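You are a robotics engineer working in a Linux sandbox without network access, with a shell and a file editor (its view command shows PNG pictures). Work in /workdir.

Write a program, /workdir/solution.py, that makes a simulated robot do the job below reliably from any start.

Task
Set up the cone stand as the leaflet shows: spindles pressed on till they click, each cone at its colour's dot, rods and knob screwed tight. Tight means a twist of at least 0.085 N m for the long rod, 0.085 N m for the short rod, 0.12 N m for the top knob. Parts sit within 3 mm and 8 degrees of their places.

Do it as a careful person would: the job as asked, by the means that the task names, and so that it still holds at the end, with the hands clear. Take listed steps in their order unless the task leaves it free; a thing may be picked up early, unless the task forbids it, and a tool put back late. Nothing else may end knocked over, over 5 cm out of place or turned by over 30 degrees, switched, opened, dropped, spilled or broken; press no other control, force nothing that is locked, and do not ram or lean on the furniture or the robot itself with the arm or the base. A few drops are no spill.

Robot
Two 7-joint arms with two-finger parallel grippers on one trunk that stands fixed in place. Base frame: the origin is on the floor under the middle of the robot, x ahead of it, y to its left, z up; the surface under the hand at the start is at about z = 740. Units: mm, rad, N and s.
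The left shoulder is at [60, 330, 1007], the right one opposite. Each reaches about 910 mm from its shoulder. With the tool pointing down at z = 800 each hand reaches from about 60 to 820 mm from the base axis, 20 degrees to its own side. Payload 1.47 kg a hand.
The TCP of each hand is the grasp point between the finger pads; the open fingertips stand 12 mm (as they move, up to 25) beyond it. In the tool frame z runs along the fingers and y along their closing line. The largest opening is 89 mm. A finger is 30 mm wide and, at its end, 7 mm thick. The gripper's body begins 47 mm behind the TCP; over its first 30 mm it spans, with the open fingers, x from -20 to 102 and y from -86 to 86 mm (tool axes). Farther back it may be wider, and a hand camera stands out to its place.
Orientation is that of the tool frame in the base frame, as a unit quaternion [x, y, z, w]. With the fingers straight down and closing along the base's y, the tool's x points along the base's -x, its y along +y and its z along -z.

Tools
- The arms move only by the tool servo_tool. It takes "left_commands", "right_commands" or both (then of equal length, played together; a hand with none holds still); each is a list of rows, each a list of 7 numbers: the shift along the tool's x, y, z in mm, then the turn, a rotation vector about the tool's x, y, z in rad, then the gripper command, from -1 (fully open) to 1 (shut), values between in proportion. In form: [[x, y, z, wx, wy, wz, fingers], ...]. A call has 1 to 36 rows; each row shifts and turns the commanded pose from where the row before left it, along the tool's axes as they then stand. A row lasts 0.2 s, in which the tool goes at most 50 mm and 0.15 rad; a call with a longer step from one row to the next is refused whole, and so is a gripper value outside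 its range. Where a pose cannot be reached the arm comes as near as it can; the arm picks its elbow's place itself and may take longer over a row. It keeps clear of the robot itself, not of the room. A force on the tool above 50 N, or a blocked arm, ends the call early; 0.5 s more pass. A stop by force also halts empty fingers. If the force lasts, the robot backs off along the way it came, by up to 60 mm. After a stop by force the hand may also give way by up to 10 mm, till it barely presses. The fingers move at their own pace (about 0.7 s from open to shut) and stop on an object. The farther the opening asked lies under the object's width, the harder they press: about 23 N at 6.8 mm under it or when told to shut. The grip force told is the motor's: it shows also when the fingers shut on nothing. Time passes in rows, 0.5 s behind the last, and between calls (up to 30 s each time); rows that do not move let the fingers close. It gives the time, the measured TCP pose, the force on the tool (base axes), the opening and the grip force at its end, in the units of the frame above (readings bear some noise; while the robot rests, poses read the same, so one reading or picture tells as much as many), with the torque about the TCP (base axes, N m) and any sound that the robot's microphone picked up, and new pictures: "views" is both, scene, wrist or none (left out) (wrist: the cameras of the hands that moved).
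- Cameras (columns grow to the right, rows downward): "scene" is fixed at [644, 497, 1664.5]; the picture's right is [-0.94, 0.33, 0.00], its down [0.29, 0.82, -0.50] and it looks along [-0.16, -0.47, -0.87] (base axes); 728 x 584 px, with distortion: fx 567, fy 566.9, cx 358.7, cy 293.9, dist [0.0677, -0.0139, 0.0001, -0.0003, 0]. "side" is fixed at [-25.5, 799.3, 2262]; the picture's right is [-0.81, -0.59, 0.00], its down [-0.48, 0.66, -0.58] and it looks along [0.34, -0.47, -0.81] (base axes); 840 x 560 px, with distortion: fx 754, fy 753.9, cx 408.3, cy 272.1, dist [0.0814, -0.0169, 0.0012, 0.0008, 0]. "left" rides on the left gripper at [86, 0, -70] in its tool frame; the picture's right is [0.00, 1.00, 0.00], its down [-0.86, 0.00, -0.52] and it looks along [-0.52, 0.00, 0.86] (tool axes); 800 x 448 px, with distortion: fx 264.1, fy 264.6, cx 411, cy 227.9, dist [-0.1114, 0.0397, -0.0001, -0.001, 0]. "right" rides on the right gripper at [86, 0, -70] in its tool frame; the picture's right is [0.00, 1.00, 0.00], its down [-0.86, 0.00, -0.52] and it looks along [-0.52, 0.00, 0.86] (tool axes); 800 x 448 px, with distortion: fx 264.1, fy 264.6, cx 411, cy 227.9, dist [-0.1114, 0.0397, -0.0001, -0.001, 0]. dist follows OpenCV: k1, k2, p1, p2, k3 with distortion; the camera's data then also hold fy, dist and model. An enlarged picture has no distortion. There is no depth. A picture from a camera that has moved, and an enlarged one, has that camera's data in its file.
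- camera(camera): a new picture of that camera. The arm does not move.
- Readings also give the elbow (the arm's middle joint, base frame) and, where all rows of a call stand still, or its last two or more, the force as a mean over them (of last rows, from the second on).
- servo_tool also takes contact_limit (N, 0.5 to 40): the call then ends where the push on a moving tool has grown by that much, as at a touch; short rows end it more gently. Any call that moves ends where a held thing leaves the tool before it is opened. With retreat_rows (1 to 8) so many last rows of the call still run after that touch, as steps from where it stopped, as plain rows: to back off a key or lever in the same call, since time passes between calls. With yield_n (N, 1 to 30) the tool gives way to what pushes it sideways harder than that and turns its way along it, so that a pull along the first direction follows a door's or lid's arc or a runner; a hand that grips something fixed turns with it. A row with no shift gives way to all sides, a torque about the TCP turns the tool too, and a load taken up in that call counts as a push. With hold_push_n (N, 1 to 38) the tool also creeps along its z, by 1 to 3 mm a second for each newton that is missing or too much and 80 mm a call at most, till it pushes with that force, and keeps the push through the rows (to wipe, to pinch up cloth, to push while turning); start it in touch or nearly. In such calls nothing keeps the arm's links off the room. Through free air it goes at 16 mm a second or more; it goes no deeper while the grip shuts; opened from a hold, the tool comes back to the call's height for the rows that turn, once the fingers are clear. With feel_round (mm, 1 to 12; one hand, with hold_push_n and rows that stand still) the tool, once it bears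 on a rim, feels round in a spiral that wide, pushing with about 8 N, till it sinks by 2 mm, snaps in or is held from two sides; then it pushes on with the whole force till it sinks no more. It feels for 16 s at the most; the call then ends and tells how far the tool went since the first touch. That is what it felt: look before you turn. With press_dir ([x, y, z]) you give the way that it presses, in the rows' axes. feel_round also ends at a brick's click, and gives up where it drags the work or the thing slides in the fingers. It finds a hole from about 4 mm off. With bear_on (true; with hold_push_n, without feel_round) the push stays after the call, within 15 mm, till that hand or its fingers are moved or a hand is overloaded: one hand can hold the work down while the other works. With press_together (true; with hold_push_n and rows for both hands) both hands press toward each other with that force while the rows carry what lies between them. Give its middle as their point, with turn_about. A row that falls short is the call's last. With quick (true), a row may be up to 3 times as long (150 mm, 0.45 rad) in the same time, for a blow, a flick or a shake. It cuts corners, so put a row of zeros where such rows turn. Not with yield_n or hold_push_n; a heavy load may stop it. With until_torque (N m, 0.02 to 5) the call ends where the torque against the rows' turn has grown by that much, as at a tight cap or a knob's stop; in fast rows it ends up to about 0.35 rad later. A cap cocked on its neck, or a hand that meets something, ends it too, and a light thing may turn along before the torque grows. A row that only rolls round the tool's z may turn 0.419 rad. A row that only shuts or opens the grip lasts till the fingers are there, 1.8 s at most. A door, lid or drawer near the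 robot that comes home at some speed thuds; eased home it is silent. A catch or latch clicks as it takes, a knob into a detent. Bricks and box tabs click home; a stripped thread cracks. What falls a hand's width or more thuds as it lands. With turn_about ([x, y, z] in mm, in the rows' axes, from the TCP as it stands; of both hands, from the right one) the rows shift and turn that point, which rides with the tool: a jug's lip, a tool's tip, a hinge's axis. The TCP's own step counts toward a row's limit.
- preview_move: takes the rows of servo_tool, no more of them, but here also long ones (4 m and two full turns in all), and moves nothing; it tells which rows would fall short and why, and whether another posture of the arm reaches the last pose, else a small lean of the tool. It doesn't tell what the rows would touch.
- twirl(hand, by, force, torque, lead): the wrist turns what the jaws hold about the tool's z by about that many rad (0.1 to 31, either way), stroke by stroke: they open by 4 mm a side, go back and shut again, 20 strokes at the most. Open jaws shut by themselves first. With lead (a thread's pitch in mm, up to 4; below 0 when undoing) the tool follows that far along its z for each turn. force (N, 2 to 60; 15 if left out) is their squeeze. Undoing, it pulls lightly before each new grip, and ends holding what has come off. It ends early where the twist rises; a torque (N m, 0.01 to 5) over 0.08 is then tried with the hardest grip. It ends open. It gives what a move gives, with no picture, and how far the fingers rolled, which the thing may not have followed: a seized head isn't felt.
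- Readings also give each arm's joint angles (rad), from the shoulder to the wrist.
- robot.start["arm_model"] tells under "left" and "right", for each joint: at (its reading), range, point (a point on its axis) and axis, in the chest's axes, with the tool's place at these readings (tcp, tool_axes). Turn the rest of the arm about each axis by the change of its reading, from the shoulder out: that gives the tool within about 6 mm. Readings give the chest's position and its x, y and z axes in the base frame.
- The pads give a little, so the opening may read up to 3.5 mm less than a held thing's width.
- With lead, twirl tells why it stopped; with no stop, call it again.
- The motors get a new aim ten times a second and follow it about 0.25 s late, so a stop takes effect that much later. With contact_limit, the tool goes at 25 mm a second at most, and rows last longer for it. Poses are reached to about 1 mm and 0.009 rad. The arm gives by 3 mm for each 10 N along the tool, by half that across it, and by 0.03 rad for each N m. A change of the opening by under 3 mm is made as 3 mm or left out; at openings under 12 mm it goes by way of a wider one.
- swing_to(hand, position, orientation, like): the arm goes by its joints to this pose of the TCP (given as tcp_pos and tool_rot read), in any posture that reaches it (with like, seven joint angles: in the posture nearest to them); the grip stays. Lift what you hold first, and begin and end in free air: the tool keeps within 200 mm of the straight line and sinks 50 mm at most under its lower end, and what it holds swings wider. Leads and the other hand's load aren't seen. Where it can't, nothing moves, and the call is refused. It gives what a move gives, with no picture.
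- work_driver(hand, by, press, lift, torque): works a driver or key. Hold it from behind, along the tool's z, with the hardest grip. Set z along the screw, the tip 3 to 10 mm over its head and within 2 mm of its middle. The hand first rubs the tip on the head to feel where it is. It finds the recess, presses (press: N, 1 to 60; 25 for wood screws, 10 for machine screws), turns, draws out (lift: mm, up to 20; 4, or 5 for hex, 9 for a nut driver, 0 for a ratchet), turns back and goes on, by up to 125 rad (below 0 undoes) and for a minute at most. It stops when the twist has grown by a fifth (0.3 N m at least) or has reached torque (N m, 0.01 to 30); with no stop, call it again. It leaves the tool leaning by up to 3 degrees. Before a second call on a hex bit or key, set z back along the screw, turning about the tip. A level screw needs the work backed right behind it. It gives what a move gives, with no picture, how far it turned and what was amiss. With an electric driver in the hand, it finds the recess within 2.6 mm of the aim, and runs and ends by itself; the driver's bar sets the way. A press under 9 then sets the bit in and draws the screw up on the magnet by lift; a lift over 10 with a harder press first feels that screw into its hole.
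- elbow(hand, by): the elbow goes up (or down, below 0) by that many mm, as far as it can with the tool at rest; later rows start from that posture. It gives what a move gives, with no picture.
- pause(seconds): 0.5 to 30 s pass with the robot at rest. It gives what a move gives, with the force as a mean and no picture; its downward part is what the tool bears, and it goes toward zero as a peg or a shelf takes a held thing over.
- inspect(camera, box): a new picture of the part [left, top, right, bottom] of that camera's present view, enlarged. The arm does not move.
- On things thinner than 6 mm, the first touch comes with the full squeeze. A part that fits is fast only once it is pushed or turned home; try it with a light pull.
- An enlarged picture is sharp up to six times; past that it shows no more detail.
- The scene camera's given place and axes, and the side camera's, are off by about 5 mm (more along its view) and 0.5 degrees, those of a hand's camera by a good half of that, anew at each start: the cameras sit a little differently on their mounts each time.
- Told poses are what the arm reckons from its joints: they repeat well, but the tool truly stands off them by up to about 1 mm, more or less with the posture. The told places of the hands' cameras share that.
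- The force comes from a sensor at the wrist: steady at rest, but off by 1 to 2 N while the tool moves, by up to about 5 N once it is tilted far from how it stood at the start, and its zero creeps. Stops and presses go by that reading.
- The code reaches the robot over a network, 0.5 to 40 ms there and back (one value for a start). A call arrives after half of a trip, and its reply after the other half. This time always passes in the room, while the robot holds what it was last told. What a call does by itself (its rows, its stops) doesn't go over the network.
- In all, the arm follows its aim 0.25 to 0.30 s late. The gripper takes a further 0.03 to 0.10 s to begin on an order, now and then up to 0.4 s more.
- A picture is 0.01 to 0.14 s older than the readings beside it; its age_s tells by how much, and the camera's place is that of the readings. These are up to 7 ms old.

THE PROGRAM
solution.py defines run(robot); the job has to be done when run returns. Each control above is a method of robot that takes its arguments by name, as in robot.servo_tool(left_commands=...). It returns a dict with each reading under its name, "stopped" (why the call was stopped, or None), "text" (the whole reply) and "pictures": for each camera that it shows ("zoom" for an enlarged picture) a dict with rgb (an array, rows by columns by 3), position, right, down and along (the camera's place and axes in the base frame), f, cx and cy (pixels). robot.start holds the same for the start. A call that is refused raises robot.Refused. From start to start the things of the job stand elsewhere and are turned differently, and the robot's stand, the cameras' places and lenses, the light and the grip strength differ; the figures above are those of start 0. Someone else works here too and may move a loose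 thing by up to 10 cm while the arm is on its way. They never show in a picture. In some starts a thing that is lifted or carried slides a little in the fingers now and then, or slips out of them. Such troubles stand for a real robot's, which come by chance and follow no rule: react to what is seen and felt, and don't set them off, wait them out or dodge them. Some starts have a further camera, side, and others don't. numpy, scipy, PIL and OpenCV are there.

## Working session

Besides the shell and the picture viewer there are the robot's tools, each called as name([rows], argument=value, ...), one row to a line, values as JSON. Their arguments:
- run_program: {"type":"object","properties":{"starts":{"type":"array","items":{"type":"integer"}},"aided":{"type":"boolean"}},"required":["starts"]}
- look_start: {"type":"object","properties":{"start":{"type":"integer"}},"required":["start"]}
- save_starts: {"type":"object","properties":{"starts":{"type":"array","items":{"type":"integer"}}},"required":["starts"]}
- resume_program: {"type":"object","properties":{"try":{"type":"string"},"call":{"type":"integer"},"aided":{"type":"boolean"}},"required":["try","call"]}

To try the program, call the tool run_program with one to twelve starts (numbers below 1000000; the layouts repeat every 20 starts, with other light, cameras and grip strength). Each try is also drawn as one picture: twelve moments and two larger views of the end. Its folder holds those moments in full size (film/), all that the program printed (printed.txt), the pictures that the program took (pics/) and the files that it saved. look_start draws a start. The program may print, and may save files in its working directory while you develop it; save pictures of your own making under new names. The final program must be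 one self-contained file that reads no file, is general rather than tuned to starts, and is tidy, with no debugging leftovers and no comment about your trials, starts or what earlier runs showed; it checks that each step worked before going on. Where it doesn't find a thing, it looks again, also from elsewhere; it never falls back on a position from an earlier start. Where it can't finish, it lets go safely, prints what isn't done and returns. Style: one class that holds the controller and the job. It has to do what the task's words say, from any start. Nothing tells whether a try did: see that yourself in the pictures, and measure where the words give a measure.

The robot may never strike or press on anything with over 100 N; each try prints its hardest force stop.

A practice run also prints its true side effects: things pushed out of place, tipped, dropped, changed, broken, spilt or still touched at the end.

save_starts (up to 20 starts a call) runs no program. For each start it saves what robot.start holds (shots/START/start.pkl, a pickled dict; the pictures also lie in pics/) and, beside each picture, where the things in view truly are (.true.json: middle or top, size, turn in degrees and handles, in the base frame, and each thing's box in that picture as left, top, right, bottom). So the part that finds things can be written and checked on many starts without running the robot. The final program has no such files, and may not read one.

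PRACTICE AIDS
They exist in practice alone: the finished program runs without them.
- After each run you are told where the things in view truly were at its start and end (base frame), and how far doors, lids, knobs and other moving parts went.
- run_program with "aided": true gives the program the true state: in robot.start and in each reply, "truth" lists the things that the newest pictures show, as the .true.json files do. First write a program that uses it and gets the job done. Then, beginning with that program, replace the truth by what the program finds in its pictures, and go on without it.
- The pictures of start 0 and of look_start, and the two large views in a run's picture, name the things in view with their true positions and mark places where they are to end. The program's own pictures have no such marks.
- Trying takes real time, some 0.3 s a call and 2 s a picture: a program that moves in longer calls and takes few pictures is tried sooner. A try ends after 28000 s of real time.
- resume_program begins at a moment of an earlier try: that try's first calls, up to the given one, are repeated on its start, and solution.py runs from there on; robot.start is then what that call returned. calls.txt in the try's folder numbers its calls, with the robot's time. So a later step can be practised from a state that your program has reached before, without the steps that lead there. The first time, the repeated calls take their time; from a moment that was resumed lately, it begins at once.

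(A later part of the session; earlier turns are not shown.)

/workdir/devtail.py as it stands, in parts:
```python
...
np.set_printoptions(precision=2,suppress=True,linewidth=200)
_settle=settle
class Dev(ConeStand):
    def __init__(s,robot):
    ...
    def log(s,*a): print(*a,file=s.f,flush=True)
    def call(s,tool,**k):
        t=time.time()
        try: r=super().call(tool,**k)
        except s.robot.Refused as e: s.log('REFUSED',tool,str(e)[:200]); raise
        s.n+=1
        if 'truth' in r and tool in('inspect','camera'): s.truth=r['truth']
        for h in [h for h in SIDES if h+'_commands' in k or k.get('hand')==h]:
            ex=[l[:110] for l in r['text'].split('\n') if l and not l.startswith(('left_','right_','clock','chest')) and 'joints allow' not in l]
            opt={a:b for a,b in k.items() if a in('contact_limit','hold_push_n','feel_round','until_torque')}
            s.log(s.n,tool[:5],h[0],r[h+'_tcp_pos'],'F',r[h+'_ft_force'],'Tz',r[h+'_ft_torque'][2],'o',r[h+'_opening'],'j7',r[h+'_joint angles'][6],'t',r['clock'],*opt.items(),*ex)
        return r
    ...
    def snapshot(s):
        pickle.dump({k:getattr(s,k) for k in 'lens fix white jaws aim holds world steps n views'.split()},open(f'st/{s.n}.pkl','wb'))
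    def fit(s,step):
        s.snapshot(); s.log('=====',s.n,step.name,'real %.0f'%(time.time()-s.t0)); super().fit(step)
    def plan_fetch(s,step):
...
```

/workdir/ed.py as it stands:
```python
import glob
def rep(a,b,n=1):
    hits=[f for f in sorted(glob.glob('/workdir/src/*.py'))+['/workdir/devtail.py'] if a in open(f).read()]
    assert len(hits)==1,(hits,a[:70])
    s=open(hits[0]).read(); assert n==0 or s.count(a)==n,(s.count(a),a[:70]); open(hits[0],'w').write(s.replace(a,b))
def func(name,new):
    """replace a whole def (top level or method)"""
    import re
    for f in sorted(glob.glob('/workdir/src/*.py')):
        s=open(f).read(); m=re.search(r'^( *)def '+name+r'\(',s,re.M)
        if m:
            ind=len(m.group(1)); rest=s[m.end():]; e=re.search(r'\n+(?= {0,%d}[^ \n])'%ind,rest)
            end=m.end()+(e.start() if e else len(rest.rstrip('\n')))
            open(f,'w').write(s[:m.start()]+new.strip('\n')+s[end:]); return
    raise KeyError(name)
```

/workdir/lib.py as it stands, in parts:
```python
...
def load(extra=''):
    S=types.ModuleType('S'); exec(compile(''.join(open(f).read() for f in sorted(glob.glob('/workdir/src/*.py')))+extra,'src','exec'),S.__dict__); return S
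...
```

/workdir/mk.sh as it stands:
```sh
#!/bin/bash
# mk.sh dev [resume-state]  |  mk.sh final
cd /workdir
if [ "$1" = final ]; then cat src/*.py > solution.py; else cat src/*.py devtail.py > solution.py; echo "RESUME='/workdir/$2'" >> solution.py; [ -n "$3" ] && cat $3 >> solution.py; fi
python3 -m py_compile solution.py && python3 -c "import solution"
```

```bash
cd /workdir; ls runs/019_start2; grep -E "=====|MISHAP|REFUSED|plan" runs/019_start2/log.txt | cut -c1-200; grep -n -B14 MISHAP runs/019_start2/log.txt | head -40 | cut -c1-230
```

```text
calls.txt
film
film.png
log.txt
pics
printed.txt
solution.py
st
v
===== survey 56
===== 123 spindle for the blue corner real 123
  plan left right [530.4  230.28 755.85] [ 0.86 -0.49 -0.12] cost 1.0 {'floor': 745.28, 'way': 1.0, 'pitch': 0.0, 'rock': 0.0, 'back': 0.0, 'lift': 0.0} lean 0 True
===== 180 spindle for the green corner real 167
  plan left left [605.07 361.92 745.35] [ 0. -0.  1.] cost 3.1 {'spin': 3.14, 'lean': -0.35} lean -20 True
===== 212 spindle for the red corner real 186
  plan left right [629.2  281.48 754.35] [ 0.28 -0.96 -0.04] cost 3.5 {'floor': 745.28, 'way': 1.0, 'pitch': 0.0, 'rock': 0.0, 'back': 0.0, 'lift': 4.5} lean 0 True
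===== 268 spindle for the yellow corner real 220
  plan left right [662.17  98.33 748.67] [ 0.86  0.51 -0.08] cost 24.6 {'floor': 739.28, 'way': 1.0, 'pitch': 0.0, 'rock': 0.0, 'back': 0.0, 'lift': 0.0} lean 0 True
!!!!! MISHAP 290 the fingers met something beside the spindle
===== recover 290
===== survey 299
===== 366 spindle for the yellow corner real 286
  plan left right [662.31  98.22 748.55] [ 0.86  0.51 -0.07] cost 24.6 {'floor': 739.28, 'way': 1.0, 'pitch': 0.0, 'rock': 0.0, 'back': 0.0, 'lift': 0.0} lean 0 True
!!!!! MISHAP 386 the fingers met something beside the spindle
===== recover 386
===== survey 395
===== 462 spindle for the yellow corner real 360
  plan left right [662.43  98.36 748.77] [ 0.86  0.51 -0.07] cost 24.6 {'floor': 739.28, 'way': 1.0, 'pitch': 0.0, 'rock': 0.0, 'back': 0.0, 'lift': 0.0} lean 0 True
!!!!! MISHAP 482 the fingers met something beside the spindle
===== recover 482
===== survey 491
===== 558 spindle for the yellow corner real 424
  plan left right [662.21  98.33 748.47] [ 0.86  0.51 -0.07] cost 24.6 {'floor': 739.28, 'way': 1.0, 'pitch': 0.0, 'rock': 0.0, 'back': 0.0, 'lift': 0.0} lean 0 True
!!!!! MISHAP 578 the fingers met something beside the spindle
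222-274 servo l [399.9, 370.2, 1059.6] F [-0.2, 0.1, -0.3] Tz 0.0 o 28.8 j7 -0.113 t 338.3
223-275 swing l [488.5, 280.3, 982.0] F [-0.1, -0.2, -0.2] Tz -0.01 o 28.8 j7 0.185 t 339.6
224-276 swing l [577.2, 190.8, 903.1] F [-0.1, -0.1, -0.2] Tz -0.01 o 28.8 j7 0.55 t 340.9
225-277 swing l [666.1, 100.7, 825.1] F [-0.2, -0.1, -0.5] Tz -0.01 o 28.8 j7 0.885 t 342.2
226-278 swing l [666.1, 100.2, 818.3] F [-0.1, 0.1, 0.0] Tz 0.0 o 28.8 j7 0.885 t 343.0
227-281 servo l [634.6, 152.1, 843.4] F [-0.1, -0.1, -0.4] Tz 0.0 o 28.8 j7 0.819 t 345.5
228-283 servo l [665.9, 100.2, 817.5] F [0.0, -0.1, -0.5] Tz 0.0 o 28.8 j7 0.885 t 346.9
229-  settle spindle [60, 61] play 0.7 d [0.47 0.48 0.44] axis [ 0.86  0.51 -0.08] score 0.73 
230-284 swing l [665.8, 100.6, 819.1] F [0.1, 0.0, -0.6] Tz -0.01 o 28.8 j7 0.885 t 348.3
231-286 servo l [665.9, 101.7, 818.8] F [-0.1, 0.0, -0.5] Tz 0.0 o 28.8 j7 0.89 t 350.1
232-287 servo l [666.9, 100.4, 819.1] F [0.0, -0.2, -0.5] Tz -0.01 o 28.8 j7 0.892 t 350.9
233-288 servo l [665.7, 100.5, 818.9] F [0.0, -0.1, -0.5] Tz 0.0 o 28.8 j7 0.885 t 351.6
234-289 servo l [666.2, 100.5, 774.8] F [-0.1, 0.2, 0.4] Tz -0.01 o 28.8 j7 0.885 t 354.5 ('contact_limit', 5) stopped in row 11 (left hand): the force on the tool changed by as much as was asked; the commanded pose now l
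235-290 servo l [665.7, 101.4, 827.4] F [-0.1, -0.2, -0.6] Tz 0.0 o 28.8 j7 0.885 t 355.6
236:!!!!! MISHAP 290 the fingers met something beside the spindle
--
300-370 servo l [400.0, 369.4, 1060.1] F [-0.2, 0.1, -0.4] Tz 0.0 o 28.8 j7 -0.112 t 457.1
301-371 swing l [489.1, 279.8, 982.0] F [-0.2, 0.1, -0.1] Tz 0.0 o 28.8 j7 0.187 t 458.5
302-372 swing l [577.0, 190.2, 903.6] F [-0.5, -0.1, -0.4] Tz -0.01 o 28.8 j7 0.56 t 459.7
303-373 swing l [665.4, 100.7, 825.3] F [0.0, 0.0, -0.6] Tz -0.01 o 28.8 j7 0.899 t 461.1
304-374 swing l [665.6, 100.1, 818.3] F [-0.3, 0.0, -0.5] Tz -0.01 o 28.8 j7 0.899 t 461.9
305-377 servo l [635.0, 151.7, 842.9] F [-0.1, 0.0, -0.5] Tz -0.01 o 28.8 j7 0.833 t 464.9
306-379 servo l [666.3, 99.4, 818.6] F [-0.5, 0.0, -0.5] Tz 0.0 o 28.8 j7 0.899 t 466.3
307-  settle spindle [79, 80] play 0.7 d [0.53 0.8  0.85] axis [ 0.86  0.51 -0.08] score 0.74 
308-380 swing l [666.5, 100.8, 819.3] F [-0.3, 0.0, -0.4] Tz 0.0 o 28.8 j7 0.897 t 467.6
309-382 servo l [666.5, 102.0, 819.1] F [-0.3, -0.1, -0.4] Tz -0.01 o 28.8 j7 0.881 t 470.2
310-383 servo l [666.5, 100.9, 819.3] F [-0.2, 0.1, -0.7] Tz -0.01 o 28.8 j7 0.897 t 470.9
311-384 servo l [665.1, 100.5, 818.9] F [-0.2, 0.0, -0.4] Tz 0.0 o 28.8 j7 0.899 t 471.7
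312-385 servo l [666.1, 100.6, 775.1] F [-0.4, 0.3, 0.2] Tz -0.01 o 28.8 j7 0.899 t 474.6 ('contact_limit', 5) stopped in row 11 (left hand): the force on the tool changed by as much as was asked; the commanded pose now l
313-386 servo l [665.4, 100.7, 828.2] F [-0.1, 0.0, -0.8] Tz -0.01 o 28.8 j7 0.897 t 475.7
314:!!!!! MISHAP 386 the fingers met something beside the spindle
--
378-466 servo l [399.6, 370.3, 1059.6] F [-0.2, 0.3, -0.6] Tz -0.01 o 28.8 j7 -0.115 t 581.2
379-467 swing l [488.5, 279.7, 980.9] F [-0.2, 0.0, -0.9] Tz -0.01 o 28.8 j7 0.185 t 582.4
380-468 swing l [576.7, 190.0, 902.3] F [-0.2, 0.6, -0.6] Tz -0.01 o 28.8 j7 0.562 t 583.7
381-469 swing l [666.1, 99.9, 825.2] F [-0.3, 0.3, -0.6] Tz -0.01 o 28.8 j7 0.894 t 585.0
382-470 swing l [666.0, 100.1, 818.6] F [-0.1, 0.3, -0.3] Tz 0.0 o 28.8 j7 0.892 t 585.8
383-473 servo l [634.8, 152.4, 843.4] F [-0.1, 0.3, -0.4] Tz 0.0 o 28.8 j7 0.826 t 588.2
384-475 servo l [666.1, 99.7, 819.4] F [0.0, 0.4, -0.3] Tz -0.01 o 28.8 j7 0.894 t 589.5
385-  settle spindle [98, 99] play 0.7 d [0.07 0.26 0.14] axis [ 0.86  0.5  -0.1 ] score 0.74 
```

```bash
cd /workdir; python3 vw.py 019_start2 60 61; ls runs/019_start2/film; cat vw.py
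```

```text
00_0s.png
01_22s.png
02_59s.png
03_81s.png
04_117s.png
05_168s.png
06_236s.png
07_294s.png
08_405s.png
09_505s.png
10_674s.png
11_721s.png
"""vw.py run id... : logged views with their fits"""
import lib,viz,sys,pickle,os,cv2,numpy as np
S=lib.load()
def view(run,i):
    hand,pic,opening,fix,white,hold,truth,n=pickle.load(open(f'/workdir/runs/{run}/v/{i:03d}.pkl','rb')); pic['rgb']=cv2.imdecode(pic['rgb'],1)
    c=S.ConeStand.__new__(S.ConeStand); c.white={hand:white}; v=c.view_of(hand,pic,opening,fix); v.hold,v.truth,v.hand,v.opening,v.n=hold,truth,hand,opening,n; return v
def fit(run,i):
    for j in (i,i+1):
        f=f'/workdir/runs/{run}/v/fit{j:03d}.pkl'
        if os.path.exists(f):
            r=pickle.load(open(f,'rb'))
            if i in r[0]: return r
if __name__=='__main__':
    ims=[]
    for a in sys.argv[1:]:
        if not a.isdigit(): run=a; continue
        v=view(run,int(a)); r=fit(run,int(a)); T=([r[2]] if r else [])+([S.carried(v.hold,v.position,v.axes)] if v.hold else [])
        ims.append(viz.draw(S,v,T,label=a))
    viz.sheet(ims,2 if len(ims)<5 else 3,'pics/a.png',1 if len(ims)<3 else .8 if len(ims)<5 else .62)
```

View /workdir/pics/a.png

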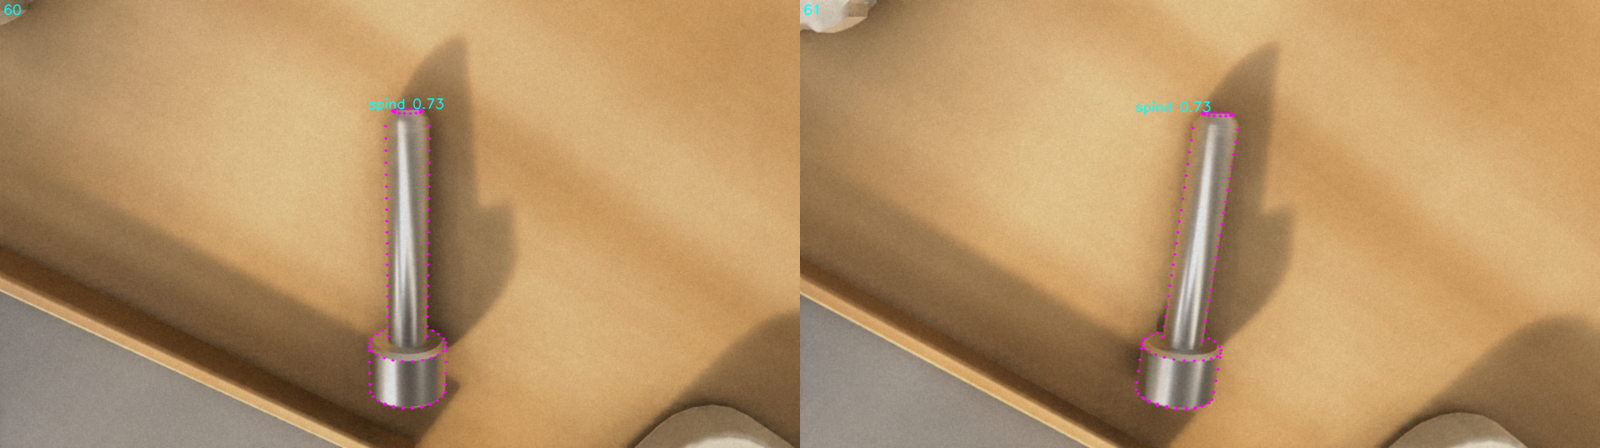

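View /workdir/runs/019_start2/film.png

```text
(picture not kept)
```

```bash
cd /workdir; for s in 3 4 5 6 7; do echo "--- $s"; grep -E "MISHAP|REFUSED" runs/019_start$s/log.txt | cut -c1-200; done; grep -E "HOLD" runs/019_start[3-7]/log.txt | cut -c15-150 | awk '{print}' | python3 -c "
import sys,re
for l in sys.stdin:
    m=re.search(r'\[(.*)\] tilt (\S+) (\S+)',l); v=[float(x) for x in m.group(1).split()]
    if abs(v[0])>2 or abs(v[1])>2 or abs(v[2])>2.2 or abs(float(m.group(2))-float(m.group(3)))>3: print(l.strip())
"
```

```text
--- 3
!!!!! MISHAP 554 the holder isn't where it was
!!!!! MISHAP 914 the cone for the green corner doesn't sit right
!!!!! MISHAP 986 no cone for the green corner is in sight
!!!!! MISHAP 1057 no cone for the green corner is in sight
!!!!! MISHAP 1128 no cone for the green corner is in sight
--- 4
--- 5
!!!!! MISHAP 437 the holder isn't where it was
!!!!! MISHAP 961 the knob slipped out of the fingers
!!!!! MISHAP 1037 the knob isn't where it was
!!!!! MISHAP 1106 no knob is in sight
!!!!! MISHAP 1183 the knob isn't where it was
--- 6
!!!!! MISHAP 577 the fingers missed the holder
!!!!! MISHAP 1038 the place for the ring isn't found
--- 7
REFUSED swing_to it found no way there; nothing moved
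REFUSED swing_to it found no way there; nothing moved
REFUSED swing_to it found no way there; nothing moved
REFUSED swing_to it found no way there; nothing moved
REFUSED swing_to it found no way there; nothing moved
!!!!! MISHAP 329 the arm didn't get where it was sent
REFUSED swing_to it found no way there; nothing moved
REFUSED swing_to it found no way there; nothing moved
REFUSED swing_to it found no way there; nothing moved
!!!!! MISHAP 594 the holder isn't where it was
3/log.txt:  HOLD 75 pad true-believed (tool) [-0.24  1.84 -2.64] tilt 2 0
3/log.txt:  HOLD 76 pad true-believed (tool) [-0.24  1.84 -2.64] tilt 2 0
5/log.txt:  HOLD 54 spindle true-believed (tool) [-2.42 -0.33  0.21] tilt 0 0
5/log.txt:  HOLD 55 spindle true-believed (tool) [-2.41 -0.33  0.22] tilt 0 0
5/log.txt:  HOLD 56 spindle true-believed (tool) [ -6.22   0.52 -14.56] tilt 4 0
5/log.txt:  HOLD 57 spindle true-believed (tool) [ -6.22   0.52 -14.56] tilt 4 0
```

```bash
cd /workdir; grep -n -B32 -m1 MISHAP runs/019_start5/log.txt | cut -c1-250; grep -A40 -m1 MISHAP runs/019_start5/log.txt | grep -E "=====|knob|plate"| cut -c1-200
```

```text
364-408 swing l [450.8, -40.8, 896.3] F [-0.2, -0.6, -0.2] Tz -0.01 o 65.9 j7 0.07 t 533.5
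365-409 swing l [378.9, 71.9, 896.8] F [-0.6, -0.6, -0.3] Tz -0.02 o 65.9 j7 -1.143 t 535.6
366-410 swing l [307.3, 185.0, 897.0] F [-0.8, -0.9, -0.2] Tz -0.03 o 65.9 j7 -2.243 t 537.5
367-411 swing l [307.3, 185.7, 817.1] F [-0.9, -0.7, 0.0] Tz -0.01 o 65.9 j7 -2.335 t 538.6
368-  settle pad [78] play 0.0 d [-0.04  0.33  0.01] axis [-0. -0.  1.] score 0.84 
369-414 servo l [307.2, 185.7, 817.3] F [-0.9, -0.7, 0.2] Tz -0.01 o 65.9 j7 -2.335 t 540.5
370-415 servo l [308.3, 185.5, 773.8] F [-0.8, -0.7, 0.3] Tz -0.01 o 65.9 j7 -2.482 t 542.8 ('contact_limit', 5)
371-416 servo l [307.2, 185.3, 774.3] F [-1.1, -0.5, 0.5] Tz -0.01 o 48.1 j7 -2.48 t 544.5
372-417 servo l [307.9, 186.2, 804.1] F [-0.7, -0.6, 0.4] Tz -0.02 o 48.1 j7 -2.379 t 545.9
373-418 swing l [308.1, 185.8, 826.5] F [-0.6, -0.6, 0.5] Tz -0.01 o 48.1 j7 -2.321 t 546.9
374-419 swing l [370.7, 127.4, 843.8] F [-0.6, -1.0, 0.0] Tz 0.01 o 48.1 j7 -1.21 t 548.9
375-420 swing l [433.8, 68.8, 861.8] F [-0.1, -0.9, -0.4] Tz 0.02 o 48.1 j7 0.169 t 551.2
376-  HOLD 79 pad true-believed (tool) [-1.35 -0.24 -0.66] tilt 0 0
377-  HOLD 80 pad true-believed (tool) [-1.35 -0.24 -0.66] tilt 0 0
378-  settle spindle [80] play 0 d [0.11 0.3  0.  ] axis [-0.  0.  1.] score 0.73 
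379-424 servo l [454.9, 55.7, 854.0] F [0.2, -1.0, -0.5] Tz 0.01 o 48.1 j7 0.202 t 553.0
380-425 servo l [454.3, 55.7, 853.7] F [0.1, -1.0, -0.6] Tz 0.02 o 48.1 j7 0.18 t 553.8
381-426 servo l [454.4, 55.9, 853.5] F [-0.1, -1.0, -0.5] Tz 0.01 o 48.1 j7 0.171 t 554.5
382-427 servo l [453.5, 56.2, 782.2] F [0.2, -0.8, -0.4] Tz 0.01 o 50.0 j7 0.183 t 560.4 ('contact_limit', 4) stopped in row 26 (left hand): the force on the tool changed by as much as was asked; the commanded pose now l
383-  rise 0.5 xy [-1.21  0.54]
384-  rise 0.5 xy [-1.21  0.54]
385-428 servo l [453.5, 56.2, 782.1] F [-0.1, -1.0, -0.4] Tz 0.03 o 65.5 j7 0.183 t 561.6
386-429 servo l [453.7, 56.9, 809.4] F [0.0, -1.0, -0.5] Tz 0.01 o 65.5 j7 0.176 t 562.7
387-  settle pad [81] play 0 d [-0.1  -0.16 -0.02] axis [ 0. -0.  1.] score 0.90 
388-===== 430 holder for the blue corner real 356
389-  plan left left [399.56 332.8  745.72] [ 0. -0.  1.] cost 0.0 {'spin': 3.14, 'lean': 0.0} lean 0 True
390-431 servo l [453.8, 56.8, 809.3] F [0.0, -1.0, -0.5] Tz 0.01 o 45.6 j7 0.176 t 566.4
391-432 swing l [454.3, 57.0, 856.4] F [0.3, -1.1, -0.4] Tz 0.02 o 45.6 j7 0.162 t 567.4
392-433 swing l [426.6, 195.5, 855.5] F [-0.6, -0.6, -0.9] Tz -0.01 o 45.6 j7 0.009 t 568.4
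393-434 swing l [399.1, 332.8, 856.0] F [-0.1, -0.3, -0.5] Tz -0.01 o 45.6 j7 -0.012 t 569.6
394-435 swing l [400.2, 333.2, 842.2] F [-0.5, -0.1, -0.3] Tz -0.02 o 45.6 j7 -0.01 t 570.5
395-  settle holder [82] play 0.0 d [-1.42 -1.73  0.  ] axis [ 0. -0.  1.] score 0.01 
396:!!!!! MISHAP 437 the holder isn't where it was
===== recover 437
===== survey 445
  plate [502.9    4.19 753.65] -0.029973185296547942 trays 2 walls 2
```

```bash
cd /workdir; grep -n -B22 -A3 "MISHAP 961" runs/019_start5/log.txt | cut -c1-330; sed -n '/MISHAP 961/,$p' runs/019_start5/log.txt | grep -E "=====|knob|plate"| cut -c1-200;  grep -n -B8 -A22 "HOLD 54 " runs/019_start5/log.txt | cut -c1-260
```

```text
904-943 servo r [502.9, 3.6, 982.7] F [-0.1, -0.4, -0.5] Tz 0.01 o 21.6 j7 -0.576 t 1254.2
905-944 servo r [503.0, 4.2, 941.8] F [-0.4, -0.8, 0.4] Tz 0.01 o 21.6 j7 -0.572 t 1258.0 ('contact_limit', 4) stopped in row 15 (right hand): the force on the tool changed by as much as was asked; the commanded pose now 
906-  rise -0.5 xy [0.61 0.41]
907-  rise -0.5 xy [0.61 0.41]
908-945 servo r [503.0, 4.2, 941.8] F [0.0, -0.3, -0.2] Tz 0.01 o 39.7 j7 -0.572 t 1259.2
909-946 servo r [502.6, 3.7, 973.8] F [-0.3, -0.4, 0.1] Tz 0.0 o 39.7 j7 -0.574 t 1260.3
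910-  settle ring [144] play 0 d [ 1.04 -0.01  0.01] axis [-0.  0.  1.] score 0.81 
911-===== 947 knob real 793
912-  plan right right [ 361.71 -237.4   745.8 ] [-0.  0.  1.] cost 0.0 {'spin': 3.49, 'lean': 0.0} lean 0 True
913-948 servo r [502.5, 3.7, 973.7] F [0.0, -0.3, 0.3] Tz 0.0 o 46.4 j7 -0.574 t 1263.5
914-949 swing r [432.0, -116.2, 929.7] F [-0.3, -0.4, 0.0] Tz 0.01 o 46.8 j7 -0.314 t 1265.8
915-950 swing r [361.5, -237.2, 886.0] F [-0.6, -0.5, 0.0] Tz 0.0 o 46.4 j7 -0.019 t 1267.0
916-951 swing r [361.4, -237.0, 826.1] F [-0.1, -0.4, -0.2] Tz 0.01 o 46.4 j7 0.012 t 1268.8
917-  settle knob [145] play 0.0 d [-0.05 -0.1  -0.01] axis [-0. -0.  1.] score 0.80 
918-954 servo r [361.9, -238.0, 826.2] F [0.0, -0.4, -0.1] Tz 0.01 o 46.8 j7 0.009 t 1270.7
919-955 servo r [361.9, -237.9, 826.2] F [-0.1, -0.4, -0.1] Tz 0.0 o 46.8 j7 0.009 t 1271.4
920-956 servo r [361.3, -237.0, 826.2] F [-0.3, -0.6, 0.1] Tz 0.01 o 46.8 j7 0.012 t 1272.2
921-957 servo r [361.4, -237.2, 773.3] F [-0.3, -0.3, 0.0] Tz 0.0 o 46.4 j7 -0.024 t 1274.9 ('contact_limit', 5)
922-958 servo r [361.3, -237.3, 773.1] F [-0.1, -0.2, -0.2] Tz 0.0 o 27.5 j7 -0.024 t 1276.0
923-959 servo r [361.0, -237.3, 802.7] F [-0.4, -0.6, -0.2] Tz 0.0 o 27.5 j7 0.0 t 1277.2
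924-960 swing r [361.1, -237.3, 862.6] F [0.0, -0.4, -0.4] Tz 0.0 o 27.5 j7 -0.051 t 1278.5
925-961 swing r [421.2, -124.9, 925.2] F [-0.1, -0.4, 0.0] Tz 0.0 o 0.0 j7 -0.065 t 1280.2 heard: thud stopped (right hand): the held thing left the tool; the commanded pose is now the measured one
926:!!!!! MISHAP 961 the knob slipped out of the fingers
927-===== recover 961
928-962 swing r [424.2, -25.0, 1035.0] F [-0.2, -0.7, 0.0] Tz 0.05 o 0.0 j7 0.862 t 1282.0
929-===== survey 964
!!!!! MISHAP 961 the knob slipped out of the fingers
===== recover 961
===== survey 964
  plate [502.47   3.42 753.65] -0.027792460644524092 trays 2 walls 2
    knob  [ 287.87 -131.12  751.8 ] [ 0.42 -0.59  0.69] 0.61
===== 1029 knob real 849
  settle knob [163, 164] play 3.0 d [ 2.03 -0.23  0.31] axis [ 0.25 -0.71  0.66] score 0.37 
!!!!! MISHAP 1037 the knob isn't where it was
===== recover 1037
===== survey 1041
  plate [502.57   3.75 753.65] -0.02795758547106026 trays 2 walls 2
===== 1106 knob real 903
!!!!! MISHAP 1106 no knob is in sight
===== recover 1106
===== survey 1110
  plate [503.03   3.48 753.65] -0.027974390565758914 trays 2 walls 2
    knob  [ 283.17 -139.94  751.92] [0.8  0.27 0.54] 0.59
===== 1175 knob real 947
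  settle knob [199, 200] play 3.0 d [-0.2   0.39  0.35] axis [0.82 0.29 0.5 ] score 0.43 
!!!!! MISHAP 1183 the knob isn't where it was
181-228 servo l [482.7, 410.9, 803.0] F [-0.3, -0.3, -0.1] Tz 0.0 o 23.9 j7 -0.028 t 282.2 ('contact_limit', 5)
182-229 servo l [482.7, 410.9, 803.0] F [-0.4, -0.3, -0.1] Tz 0.0 o 7.6 j7 -0.028 t 283.4
183-230 servo l [482.7, 410.8, 833.2] F [-0.3, -0.2, -0.4] Tz 0.01 o 7.6 j7 -0.026 t 284.5
184-231 swing l [482.1, 411.0, 923.6] F [-0.1, -0.1, -0.5] Tz 0.01 o 7.6 j7 -0.019 t 285.7
185-232 swing l [468.1, 266.2, 924.1] F [-0.3, -0.2, -0.3] Tz 0.0 o 7.6 j7 -0.002 t 287.6
186-233 swing l [453.5, 119.3, 923.9] F [-0.4, -0.2, -0.1] Tz 0.0 o 7.6 j7 0.021 t 288.7
187-234 swing l [439.1, -25.7, 924.2] F [-0.3, -0.3, -0.5] Tz -0.01 o 7.6 j7 0.052 t 290.0
188-235 swing l [439.4, -25.4, 841.2] F [-0.5, -0.3, -0.6] Tz 0.0 o 7.6 j7 0.115 t 291.0
189:  HOLD 54 spindle true-believed (tool) [-2.42 -0.33  0.21] tilt 0 0
190-  HOLD 55 spindle true-believed (tool) [-2.41 -0.33  0.22] tilt 0 0
191-  settle stud [55] play 0 d [ 0.16 -0.51  0.  ] axis [0. 0. 1.] score 0.59 
192-239 servo l [460.4, -45.6, 832.6] F [-0.2, -0.1, -0.3] Tz 0.0 o 7.6 j7 0.117 t 293.9
193-240 servo l [461.1, -44.1, 833.4] F [-0.2, -0.2, -0.3] Tz -0.01 o 7.6 j7 0.113 t 294.6
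194-241 servo l [461.5, -45.2, 832.3] F [-0.3, -0.1, -0.4] Tz 0.0 o 7.6 j7 0.115 t 295.3
195-242 servo l [461.4, -44.7, 818.4] F [-0.4, -0.2, -0.3] Tz 0.0 o 7.6 j7 0.119 t 297.3 ('contact_limit', 4) stopped in row 7 (left hand): the force on the tool changed by as much as was asked; the commanded pose now li
196-243 servo l [464.1, -46.7, 811.5] F [-4.2, 3.7, 19.7] Tz 0.01 o 7.6 j7 0.124 t 299.1 ('hold_push_n', 20)
197-244 servo l [462.0, -46.5, 810.6] F [4.6, 7.6, 7.4] Tz -0.04 o 7.6 j7 0.127 t 315.8 ('hold_push_n', 24) ('feel_round', 4) the left tool went since the first touch: [-2.2, 0.1, -0.9]
198-245 servo l [464.9, -48.7, 798.9] F [4.7, 9.0, 21.5] Tz -0.05 o 7.6 j7 0.136 t 317.6 ('hold_push_n', 32)
199-246 servo l [450.9, -49.2, 822.7] F [-0.5, -0.2, -0.6] Tz 0.01 o 7.6 j7 0.113 t 319.1
200-247 swing l [438.4, -26.6, 841.1] F [-0.4, -0.3, -0.3] Tz 0.0 o 7.6 j7 0.087 t 320.1
201-  HOLD 56 spindle true-believed (tool) [ -6.22   0.52 -14.56] tilt 4 0
202-  HOLD 57 spindle true-believed (tool) [ -6.22   0.52 -14.56] tilt 4 0
203-  settle stud [57] play 0 d [-0.62 -0.18  0.  ] axis [0. 0. 1.] score 0.58 
204-251 servo l [453.5, -43.1, 832.9] F [-0.4, -0.2, -0.3] Tz 0.0 o 7.6 j7 0.096 t 322.0
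205-252 servo l [452.5, -43.6, 832.8] F [-0.2, -0.1, -0.3] Tz -0.01 o 7.6 j7 0.106 t 322.8
206-253 servo l [453.6, -43.2, 832.9] F [-0.4, -0.1, -0.1] Tz -0.01 o 7.6 j7 0.096 t 323.5
207-254 servo l [453.4, -42.9, 807.2] F [-0.3, -0.4, 0.0] Tz 0.0 o 7.6 j7 0.098 t 325.9 ('contact_limit', 4)
208-255 servo l [454.0, -43.9, 805.6] F [-6.9, 5.8, 19.1] Tz 0.01 o 7.6 j7 0.098 t 327.6 ('hold_push_n', 20)
209-256 servo l [455.6, -45.3, 796.4] F [0.7, -0.1, 1.1] Tz -0.01 o 7.6 j7 0.108 t 339.3 ('hold_push_n', 24) ('feel_round', 4) the left tool went since the first touch: [1.6, -1.4, -9.3] heard: snap stopped in row 6 (left hand): it sank and bears again, or is 
210-257 servo l [455.4, -45.3, 796.2] F [-0.4, -0.3, -0.1] Tz 0.0 o 23.5 j7 0.108 t 340.2
211-258 servo l [455.7, -45.5, 841.7] F [-0.3, -0.3, -0.5] Tz 0.0 o 23.5 j7 0.099 t 341.6
```

View /workdir/runs/019_start5/film.png

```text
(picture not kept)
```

```bash
cd /workdir; python3 vw.py 019_start5 163 164 199 200 145 54
```

```text
(no output)
```

View /workdir/pics/a.png

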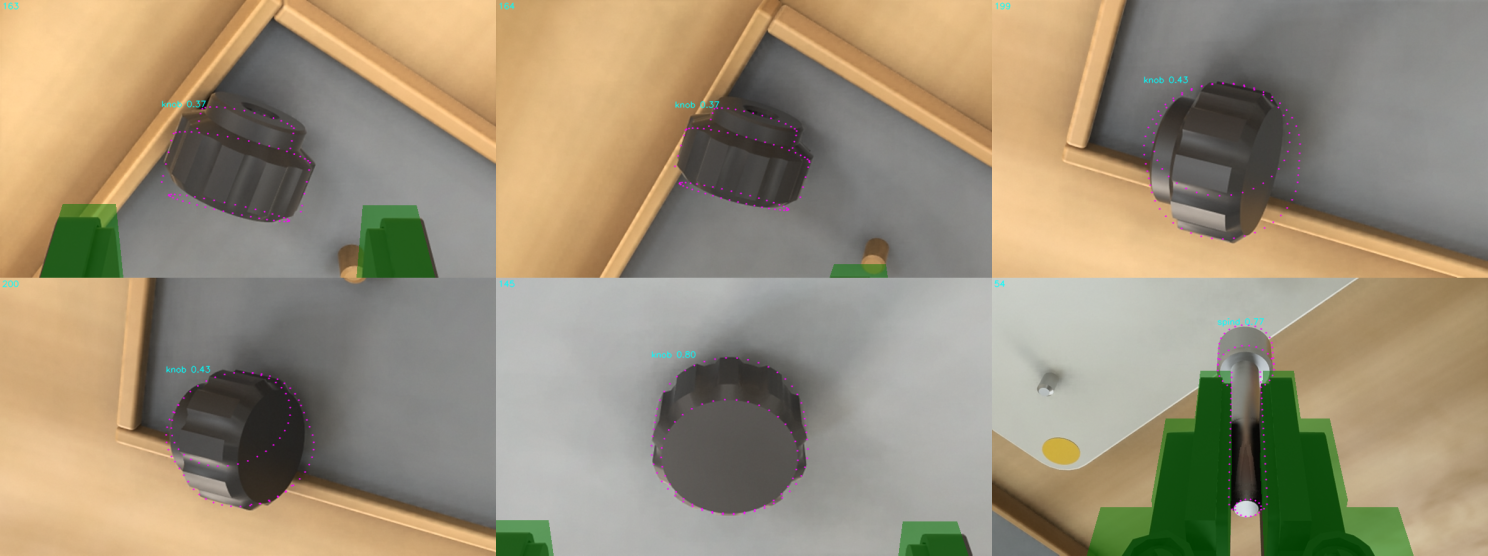

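```bash
cd /workdir; grep -B9 "MISHAP 914" runs/019_start3/log.txt | cut -c1-170; echo; grep -B12 "MISHAP 577" runs/019_start6/log.txt | cut -c1-170; echo;  grep -B40 "MISHAP 1038" runs/019_start6/log.txt | grep -E "settle|HOLD|plan|MISHAP" | cut -c1-170; echo; grep -B22 "MISHAP 329" runs/019_start7/log.txt | cut -c1-250; grep -n -B2 -A3 REFUSED runs/019_start7/log.txt | tail -16 | cut -c1-220
```

```text
908 servo r [642.3, 132.8, 904.6] F [0.5, 0.1, -1.8] Tz -0.04 o 38.4 j7 1.26 t 1182.2
909 servo r [640.5, 134.1, 906.3] F [1.0, 0.0, -2.0] Tz -0.04 o 38.4 j7 1.262 t 1182.9
910 servo r [640.6, 134.3, 898.3] F [0.5, 0.8, -0.4] Tz -0.07 o 38.4 j7 1.269 t 1184.6 ('contact_limit', 4) stopped in row 6 (right hand): the force on the tool changed b
  rise 55.0 xy [-1.04 -0.32]
911 servo r [639.1, 136.1, 844.2] F [0.5, -0.5, -0.3] Tz -0.07 o 37.9 j7 1.347 t 1193.4 ('hold_push_n', 8) ('feel_round', 4) the right tool went since the first touch: [-
  rise 1.1 xy [-3.03 -2.22]
912 servo r [639.2, 136.5, 844.1] F [-1.4, 0.8, -1.5] Tz -0.19 o 58.4 j7 1.353 t 1195.2
913 servo r [640.3, 135.6, 897.7] F [0.7, -0.1, -1.1] Tz -0.04 o 58.4 j7 1.297 t 1196.8
  settle cone [135] play 0 d [-2.34 -1.03  0.  ] axis [-0. -0.  1.] score 0.95 green
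!!!!! MISHAP 914 the cone for the green corner doesn't sit right

565 swing l [549.7, 29.0, 896.5] F [-0.2, -0.3, -0.3] Tz 0.0 o 45.9 j7 -0.014 t 746.5
566 swing l [541.7, 144.7, 896.5] F [-0.1, 0.2, 0.0] Tz -0.01 o 45.9 j7 -0.021 t 748.4
567 swing l [533.1, 261.6, 896.8] F [-0.2, 0.8, -0.2] Tz -0.01 o 45.9 j7 -0.045 t 749.4
568 swing l [533.2, 260.3, 841.1] F [0.1, 0.0, 0.3] Tz -0.01 o 45.9 j7 -0.054 t 751.1
  settle holder [98] play 0.0 d [-0.59  0.17  0.02] axis [-0. -0.  1.] score 0.85 
571 servo l [532.2, 260.8, 841.2] F [-0.3, 0.1, -0.1] Tz -0.01 o 45.9 j7 -0.054 t 753.0
572 servo l [533.1, 261.9, 841.2] F [-0.2, 0.1, 0.1] Tz -0.01 o 45.9 j7 -0.056 t 753.8
573 servo l [532.4, 260.6, 841.1] F [0.0, 0.2, 0.1] Tz -0.01 o 45.9 j7 -0.033 t 754.5
574 servo l [532.4, 260.9, 786.3] F [-0.3, 0.1, 0.1] Tz -0.01 o 45.9 j7 -0.045 t 757.3 ('contact_limit', 5)
575 servo l [532.2, 260.9, 786.2] F [-0.4, 0.1, 0.2] Tz -0.01 o 0.0 j7 -0.045 t 758.4
576 servo l [532.2, 260.9, 786.2] F [-0.3, 0.0, 0.2] Tz -0.01 o 45.9 j7 -0.045 t 759.6
577 servo l [532.2, 261.3, 841.5] F [0.1, 0.0, -0.2] Tz -0.01 o 45.9 j7 -0.033 t 760.5
!!!!! MISHAP 577 the fingers missed the holder

  HOLD 145 ring true-believed (tool) [ 0.15 -0.11 -0.35] tilt 0 0
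  HOLD 146 ring true-believed (tool) [ 0.15 -0.11 -0.35] tilt 0 0
  settle short rod [146] play 0 d [-0.16 -0.14  0.01] axis [ 0. -0.  1.] score 0.43 
  HOLD 148 ring true-believed (tool) [ 0.38  0.22 -1.17] tilt 0 0
  HOLD 149 ring true-believed (tool) [ 0.38  0.23 -1.17] tilt 0 0
  settle short rod [149] play 0 d [-0.    0.62  0.01] axis [ 0. -0.  1.] score 0.44 
  HOLD 151 ring true-believed (tool) [ 0.15 -0.01 -0.42] tilt 0 0
  HOLD 152 ring true-believed (tool) [ 0.15 -0.01 -0.42] tilt 0 0
  settle short rod [152] play 0 d [0.2  0.35 0.01] axis [0. 0. 1.] score 0.43 
!!!!! MISHAP 1038 the place for the ring isn't found

311 servo l [559.0, -84.8, 844.5] F [-0.2, -0.7, 0.0] Tz -0.02 o 66.0 j7 0.007 t 400.7
312 swing l [519.7, 7.6, 838.1] F [-0.1, -0.2, 0.0] Tz -0.01 o 66.0 j7 0.541 t 402.1
313 swing l [480.5, 100.9, 831.8] F [-0.2, -0.6, 0.5] Tz 0.02 o 66.0 j7 0.681 t 403.9
314 swing l [442.0, 193.3, 825.4] F [0.2, -0.7, 0.6] Tz 0.05 o 66.0 j7 0.588 t 406.6
315 swing l [442.2, 193.4, 816.6] F [-0.1, -0.8, 0.4] Tz 0.05 o 66.0 j7 -0.909 t 409.1
  settle pad [64] play 0.0 d [-0.63  1.06  0.04] axis [-0.  0.  1.] score 0.94 
318 servo l [441.6, 195.3, 816.7] F [0.2, -0.5, -0.6] Tz 0.04 o 66.0 j7 -0.949 t 410.9
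319 servo l [441.1, 194.2, 816.4] F [0.1, -0.4, 0.2] Tz 0.02 o 66.0 j7 -0.904 t 411.7
320 servo l [441.5, 195.5, 816.5] F [0.2, -0.6, 0.3] Tz 0.04 o 66.0 j7 -0.904 t 412.4
321 servo l [441.7, 194.3, 773.9] F [0.3, -0.4, 0.3] Tz 0.03 o 66.0 j7 -0.648 t 414.8 ('contact_limit', 5)
322 servo l [441.5, 194.8, 774.0] F [-0.1, 0.1, 0.9] Tz 0.03 o 49.2 j7 -0.646 t 415.9
323 servo l [441.7, 195.1, 804.1] F [0.1, -0.2, -0.2] Tz 0.01 o 49.2 j7 -0.794 t 417.2
REFUSED swing_to it found no way there; nothing moved
324 servo l [441.6, 195.0, 896.3] F [0.1, -0.6, -0.2] Tz 0.04 o 49.2 j7 -2.028 t 418.8
REFUSED swing_to it found no way there; nothing moved
325 servo l [503.9, 74.6, 896.2] F [-0.2, -0.8, 0.4] Tz 0.05 o 49.2 j7 -1.854 t 420.4
REFUSED swing_to it found no way there; nothing moved
326 servo l [566.8, -43.8, 895.7] F [0.2, -0.3, 0.2] Tz 0.01 o 49.2 j7 -2.264 t 422.1
REFUSED swing_to it found no way there; nothing moved
327 servo l [596.6, -102.9, 895.0] F [-0.3, -0.5, 0.2] Tz 0.03 o 49.2 j7 -2.731 t 423.3 left hand out of reach, approached as far as the arm can: row 3 (row 3: the arm is stretched; short by 15.0 mm
REFUSED swing_to it found no way there; nothing moved
328 servo l [597.0, -103.0, 894.1] F [-0.1, 0.0, 0.2] Tz -0.01 o 49.2 j7 -2.737 t 424.1 left hand out of reach, approached as far as the arm can: row 1 (row 1: the arm is stretched; short by 24.0 mm
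!!!!! MISHAP 329 the arm didn't get where it was sent
274:REFUSED swing_to it found no way there; nothing moved
275-326 servo l [566.8, -43.8, 895.7] F [0.2, -0.3, 0.2] Tz 0.01 o 49.2 j7 -2.264 t 422.1
276:REFUSED swing_to it found no way there; nothing moved
277-327 servo l [596.6, -102.9, 895.0] F [-0.3, -0.5, 0.2] Tz 0.03 o 49.2 j7 -2.731 t 423.3 left hand out of reach, approached as far as the arm can: row 3 (row 3: the arm is stretched; short by 15.0 mm
278:REFUSED swing_to it found no way there; nothing moved
279-328 servo l [597.0, -103.0, 894.1] F [-0.1, 0.0, 0.2] Tz -0.01 o 49.2 j7 -2.737 t 424.1 left hand out of reach, approached as far as the arm can: row 1 (row 1: the arm is stretched; short by 24.0 mm
280-!!!!! MISHAP 329 the arm didn't get where it was sent
281-===== recover 329
282:REFUSED swing_to it found no way there; nothing moved
283-330 servo l [520.5, -87.2, 859.7] F [0.2, -0.4, 0.2] Tz 0.0 o 49.2 j7 -2.433 t 427.4
284:REFUSED swing_to it found no way there; nothing moved
285-331 servo l [442.9, -70.9, 825.9] F [0.9, 0.0, 0.3] Tz -0.07 o 49.2 j7 -2.354 t 428.6
286:REFUSED swing_to it found no way there; nothing moved
287-332 servo l [443.1, -71.2, 797.5] F [-0.3, -0.1, 0.7] Tz 0.01 o 49.2 j7 -2.246 t 429.4
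288-334 servo l [442.9, -70.9, 767.8] F [0.2, -0.5, 0.5] Tz 0.0 o 49.2 j7 -2.082 t 433.3 ('contact_limit', 4) stopped in row 12 (left hand): the force on the tool changed by as much as was asked; the commanded pose now l
289-335 servo l [442.9, -70.9, 767.8] F [0.3, -0.7, 0.3] Tz -0.01 o 65.5 j7 -2.08 t 434.3
```

```bash
cd /workdir; grep HOLD runs/019_start5/log.txt | awk 'NR%2==0' | cut -c7-100; for s in 2 3 4 5 6 7; do grep -B1 "hold_push_n', 20" runs/019_start$s/log.txt | grep -v "^--" | awk '{print $1,$6,($0~/snap/)?"snap":""}' | tr '\n' ' '; echo; done; grep -h -E "settle" runs/019_start[3-7]/log.txt | grep "play 0 " | awk '{k=$2; if($3=="rod"||$3=="stud")k=$2$3; for(i=1;i<=NF;i++) if($i=="score") s[k]=s[k]" "$(i+1)} END{for(k in s) print k,s[k]}' | python3 -c "
import sys
for l in sys.stdin:
    a=l.split(); v=sorted(map(float,a[1:])); print(a[0],len(v),v[:6],v[len(v)//2])"
```

```text
 51 spindle true-believed (tool) [-1.   -0.39 -0.69] tilt 1 0
 55 spindle true-believed (tool) [-2.41 -0.33  0.22] tilt 0 0
 57 spindle true-believed (tool) [ -6.22   0.52 -14.56] tilt 4 0
 68 pad true-believed (tool) [-1.42 -0.29 -1.77] tilt 1 0
 72 pad true-believed (tool) [-1.66  0.21 -0.9 ] tilt 0 0
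 76 pad true-believed (tool) [-0.99 -0.14 -0.06] tilt 0 0
 80 pad true-believed (tool) [-1.35 -0.24 -0.66] tilt 0 0
 102 holder true-believed (tool) [-0.45 -1.05 -1.28] tilt 0 0
 106 holder true-believed (tool) [-1.32 -0.12 -1.11] tilt 1 0
 110 holder true-believed (tool) [-1.67  0.51 -1.05] tilt 1 0
 114 holder true-believed (tool) [-1.87 -0.61 -0.95] tilt 0 0
 126 cone true-believed (tool) [-1.59 -1.47 -0.5 ] tilt 1 0
 131 cone true-believed (tool) [-0.6   0.77 -0.95] tilt 0 0
 135 cone true-believed (tool) [-1.32 -0.6  -0.94] tilt 0 0
 139 cone true-believed (tool) [-1.55 -0.8  -0.39] tilt 0 0
 143 ring true-believed (tool) [ 0.62 -0.4  -1.25] tilt 0 0
176 811.8]  177 810.4] snap 208 810.5]  209 808.8] snap 264 813.4]  265 811.0] snap 
182 812.4]  183 809.8] snap 242 815.7]  243 809.3] snap 304 812.4]  305 809.9] snap 366 811.9]  367 810.5] snap 
151 811.3]  152 809.6] snap 213 817.1]  214 809.7] snap 266 818.1]  267 811.0] snap 325 813.2]  326 811.0] snap 
147 817.6]  148 811.1] snap 209 813.0]  210 810.4] snap 242 818.4]  243 811.5]  254 807.2]  255 805.6]  315 818.1]  316 809.0] snap 
178 811.4]  179 802.8]  240 812.8]  241 809.5] snap 302 811.7]  303 808.3] snap 361 818.2]  362 809.1]  
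149 818.2]  150 808.9] snap 210 811.7]  211 810.4]  244 816.0]  245 809.5] snap 306 815.4]  307 812.6] snap 
shortrod 15 [0.43, 0.43, 0.44, 0.5, 0.51, 0.53] 0.55
spindle 60 [0.73, 0.73, 0.75, 0.76, 0.76, 0.76] 0.81
centrestud 5 [0.53, 0.71, 0.79, 0.8, 0.83] 0.79
pad 20 [0.88, 0.88, 0.88, 0.89, 0.89, 0.89] 0.9
ring 4 [0.77, 0.81, 0.82, 0.86] 0.82
stud 21 [0.53, 0.58, 0.59, 0.59, 0.62, 0.62] 0.71
longrod 10 [0.67, 0.67, 0.69, 0.71, 0.72, 0.74] 0.74
knob 3 [0.82, 0.83, 0.84] 0.83
cone 18 [0.92, 0.93, 0.93, 0.93, 0.94, 0.94] 0.96
holder 38 [0.56, 0.75, 0.76, 0.76, 0.77, 0.77] 0.84
```

```bash
cd /workdir; ls runs/019_start7/film; sed -n 308,330p runs/019_start7/calls.txt | cut -c1-260; python3 - <<'E'
import pickle,numpy as np
np.set_printoptions(precision=2,suppress=True,linewidth=200)
s=pickle.load(open('shots/0/start.pkl','rb')) if __import__('os').path.exists('shots/0/start.pkl') else None
import glob
if s is None: s=pickle.load(open(glob.glob('shots/*/start.pkl')[0],'rb'))
for h in ('left','right'):
    print(h, {k:v for k,v in s['arm_model'][h].items() if k!='joints'} if isinstance(s['arm_model'][h],dict) else '')
    for j in (s['arm_model'][h]['joints'] if isinstance(s['arm_model'][h],dict) else s['arm_model'][h]): print(j)
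print([k for k in s])
E
ls runs/019_start7/st | tr '\n' ' '
```

```text
00_0s.png
01_47s.png
02_80s.png
03_132s.png
04_233s.png
05_361s.png
06_494s.png
07_691s.png
08_856s.png
09_1056s.png
10_1235s.png
11_1503s.png
308 394.9 s servo_tool
309 396.3 s servo_tool
310 396.3 s inspect
311 400.7 s servo_tool
312 402.1 s swing_to
313 403.9 s swing_to
314 406.6 s swing_to
315 409.1 s swing_to
316 410.1 s pause
317 410.1 s inspect
318 410.9 s servo_tool
319 411.7 s servo_tool
320 412.4 s servo_tool
321 414.8 s servo_tool
322 415.9 s servo_tool
323 417.2 s servo_tool
324 418.8 s servo_tool
325 420.4 s servo_tool
326 422.1 s servo_tool
327 423.3 s servo_tool
328 424.1 s servo_tool
329 425.1 s pause
330 427.4 s servo_tool
left {'at': [0.68452, -0.28431, -0.25604, 2.12494, -0.07418, 1.29224, -2.68117], 'range': [[-3.05433, 3.05433], [-2.02458, 2.05949], [-3.05433, 3.05433], [-0.05236, 3.15905], [-3.05433, 3.05433], [-1.65806, 3.10669], [-3.05433, 3.05433]], 'point': [[60.0, 330.0, 0.0], [60.0, 330.0, 0.0], [-3.7, 382.0, 281.2], [42.5, 361.4, 295.5], [359.4, 211.4, 275.8], [359.4, 211.4, 275.8], [427.6, 177.7, 178.9]], 'axis': [[0.0, 0.0, -1.0], [0.6323, 0.7747, 0.0], [0.2173, -0.1774, -0.9599], [0.4234, 0.9032, -0.071], [-0.8622, 0.4258, 0.2744], [0.4429, 0.8966, 0.0003], [-0.0007, 0.0, 1.0]], 'slides': [False, False, False, False, False, False, False], 'tcp': [427.7, 177.7, 29.1], 'tool_axes': [[-1.0, -0.0017, -0.0007], [-0.0017, 1.0, 0.0], [0.0007, 0.0, -1.0]]}
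1029.pkl 125.pkl 153.pkl 216.pkl 248.pkl 310.pkl 329.pkl 412.pkl 437.pkl 464.pkl 491.pkl 522.pkl 557.pkl 588.pkl 594.pkl 668.pkl 697.pkl 725.pkl 813.pkl 890.pkl 915.pkl 944.pkl 971.pkl 999.pkl Traceback (most recent call last):
  File "<stdin>", line 8, in <module>
KeyError: 'joints'
```

```bash
cd /workdir; python3 - <<'E'
from ed import *
rep("""'j7',r[h+'_joint angles'][6],'t'""","""'j',np.round(r[h+'_joint angles'],1).tolist() if tool=='swing_to' else r[h+'_joint angles'][6],'t'""")
rep("""        s.snapshot(); s.log('=====',s.n,step.name""","""        s.count=getattr(s,'count',0)+1
        if s.count>LIMIT: raise SystemError('limit')
        s.snapshot(); s.log('=====',s.n,step.name""")
rep("_settle=settle\n","_settle=settle; LIMIT=999\n")
E
echo "LIMIT=1" > x.py; ./mk.sh dev runs/019_start7/st/310.pkl x.py
```

```text
(no output)
```

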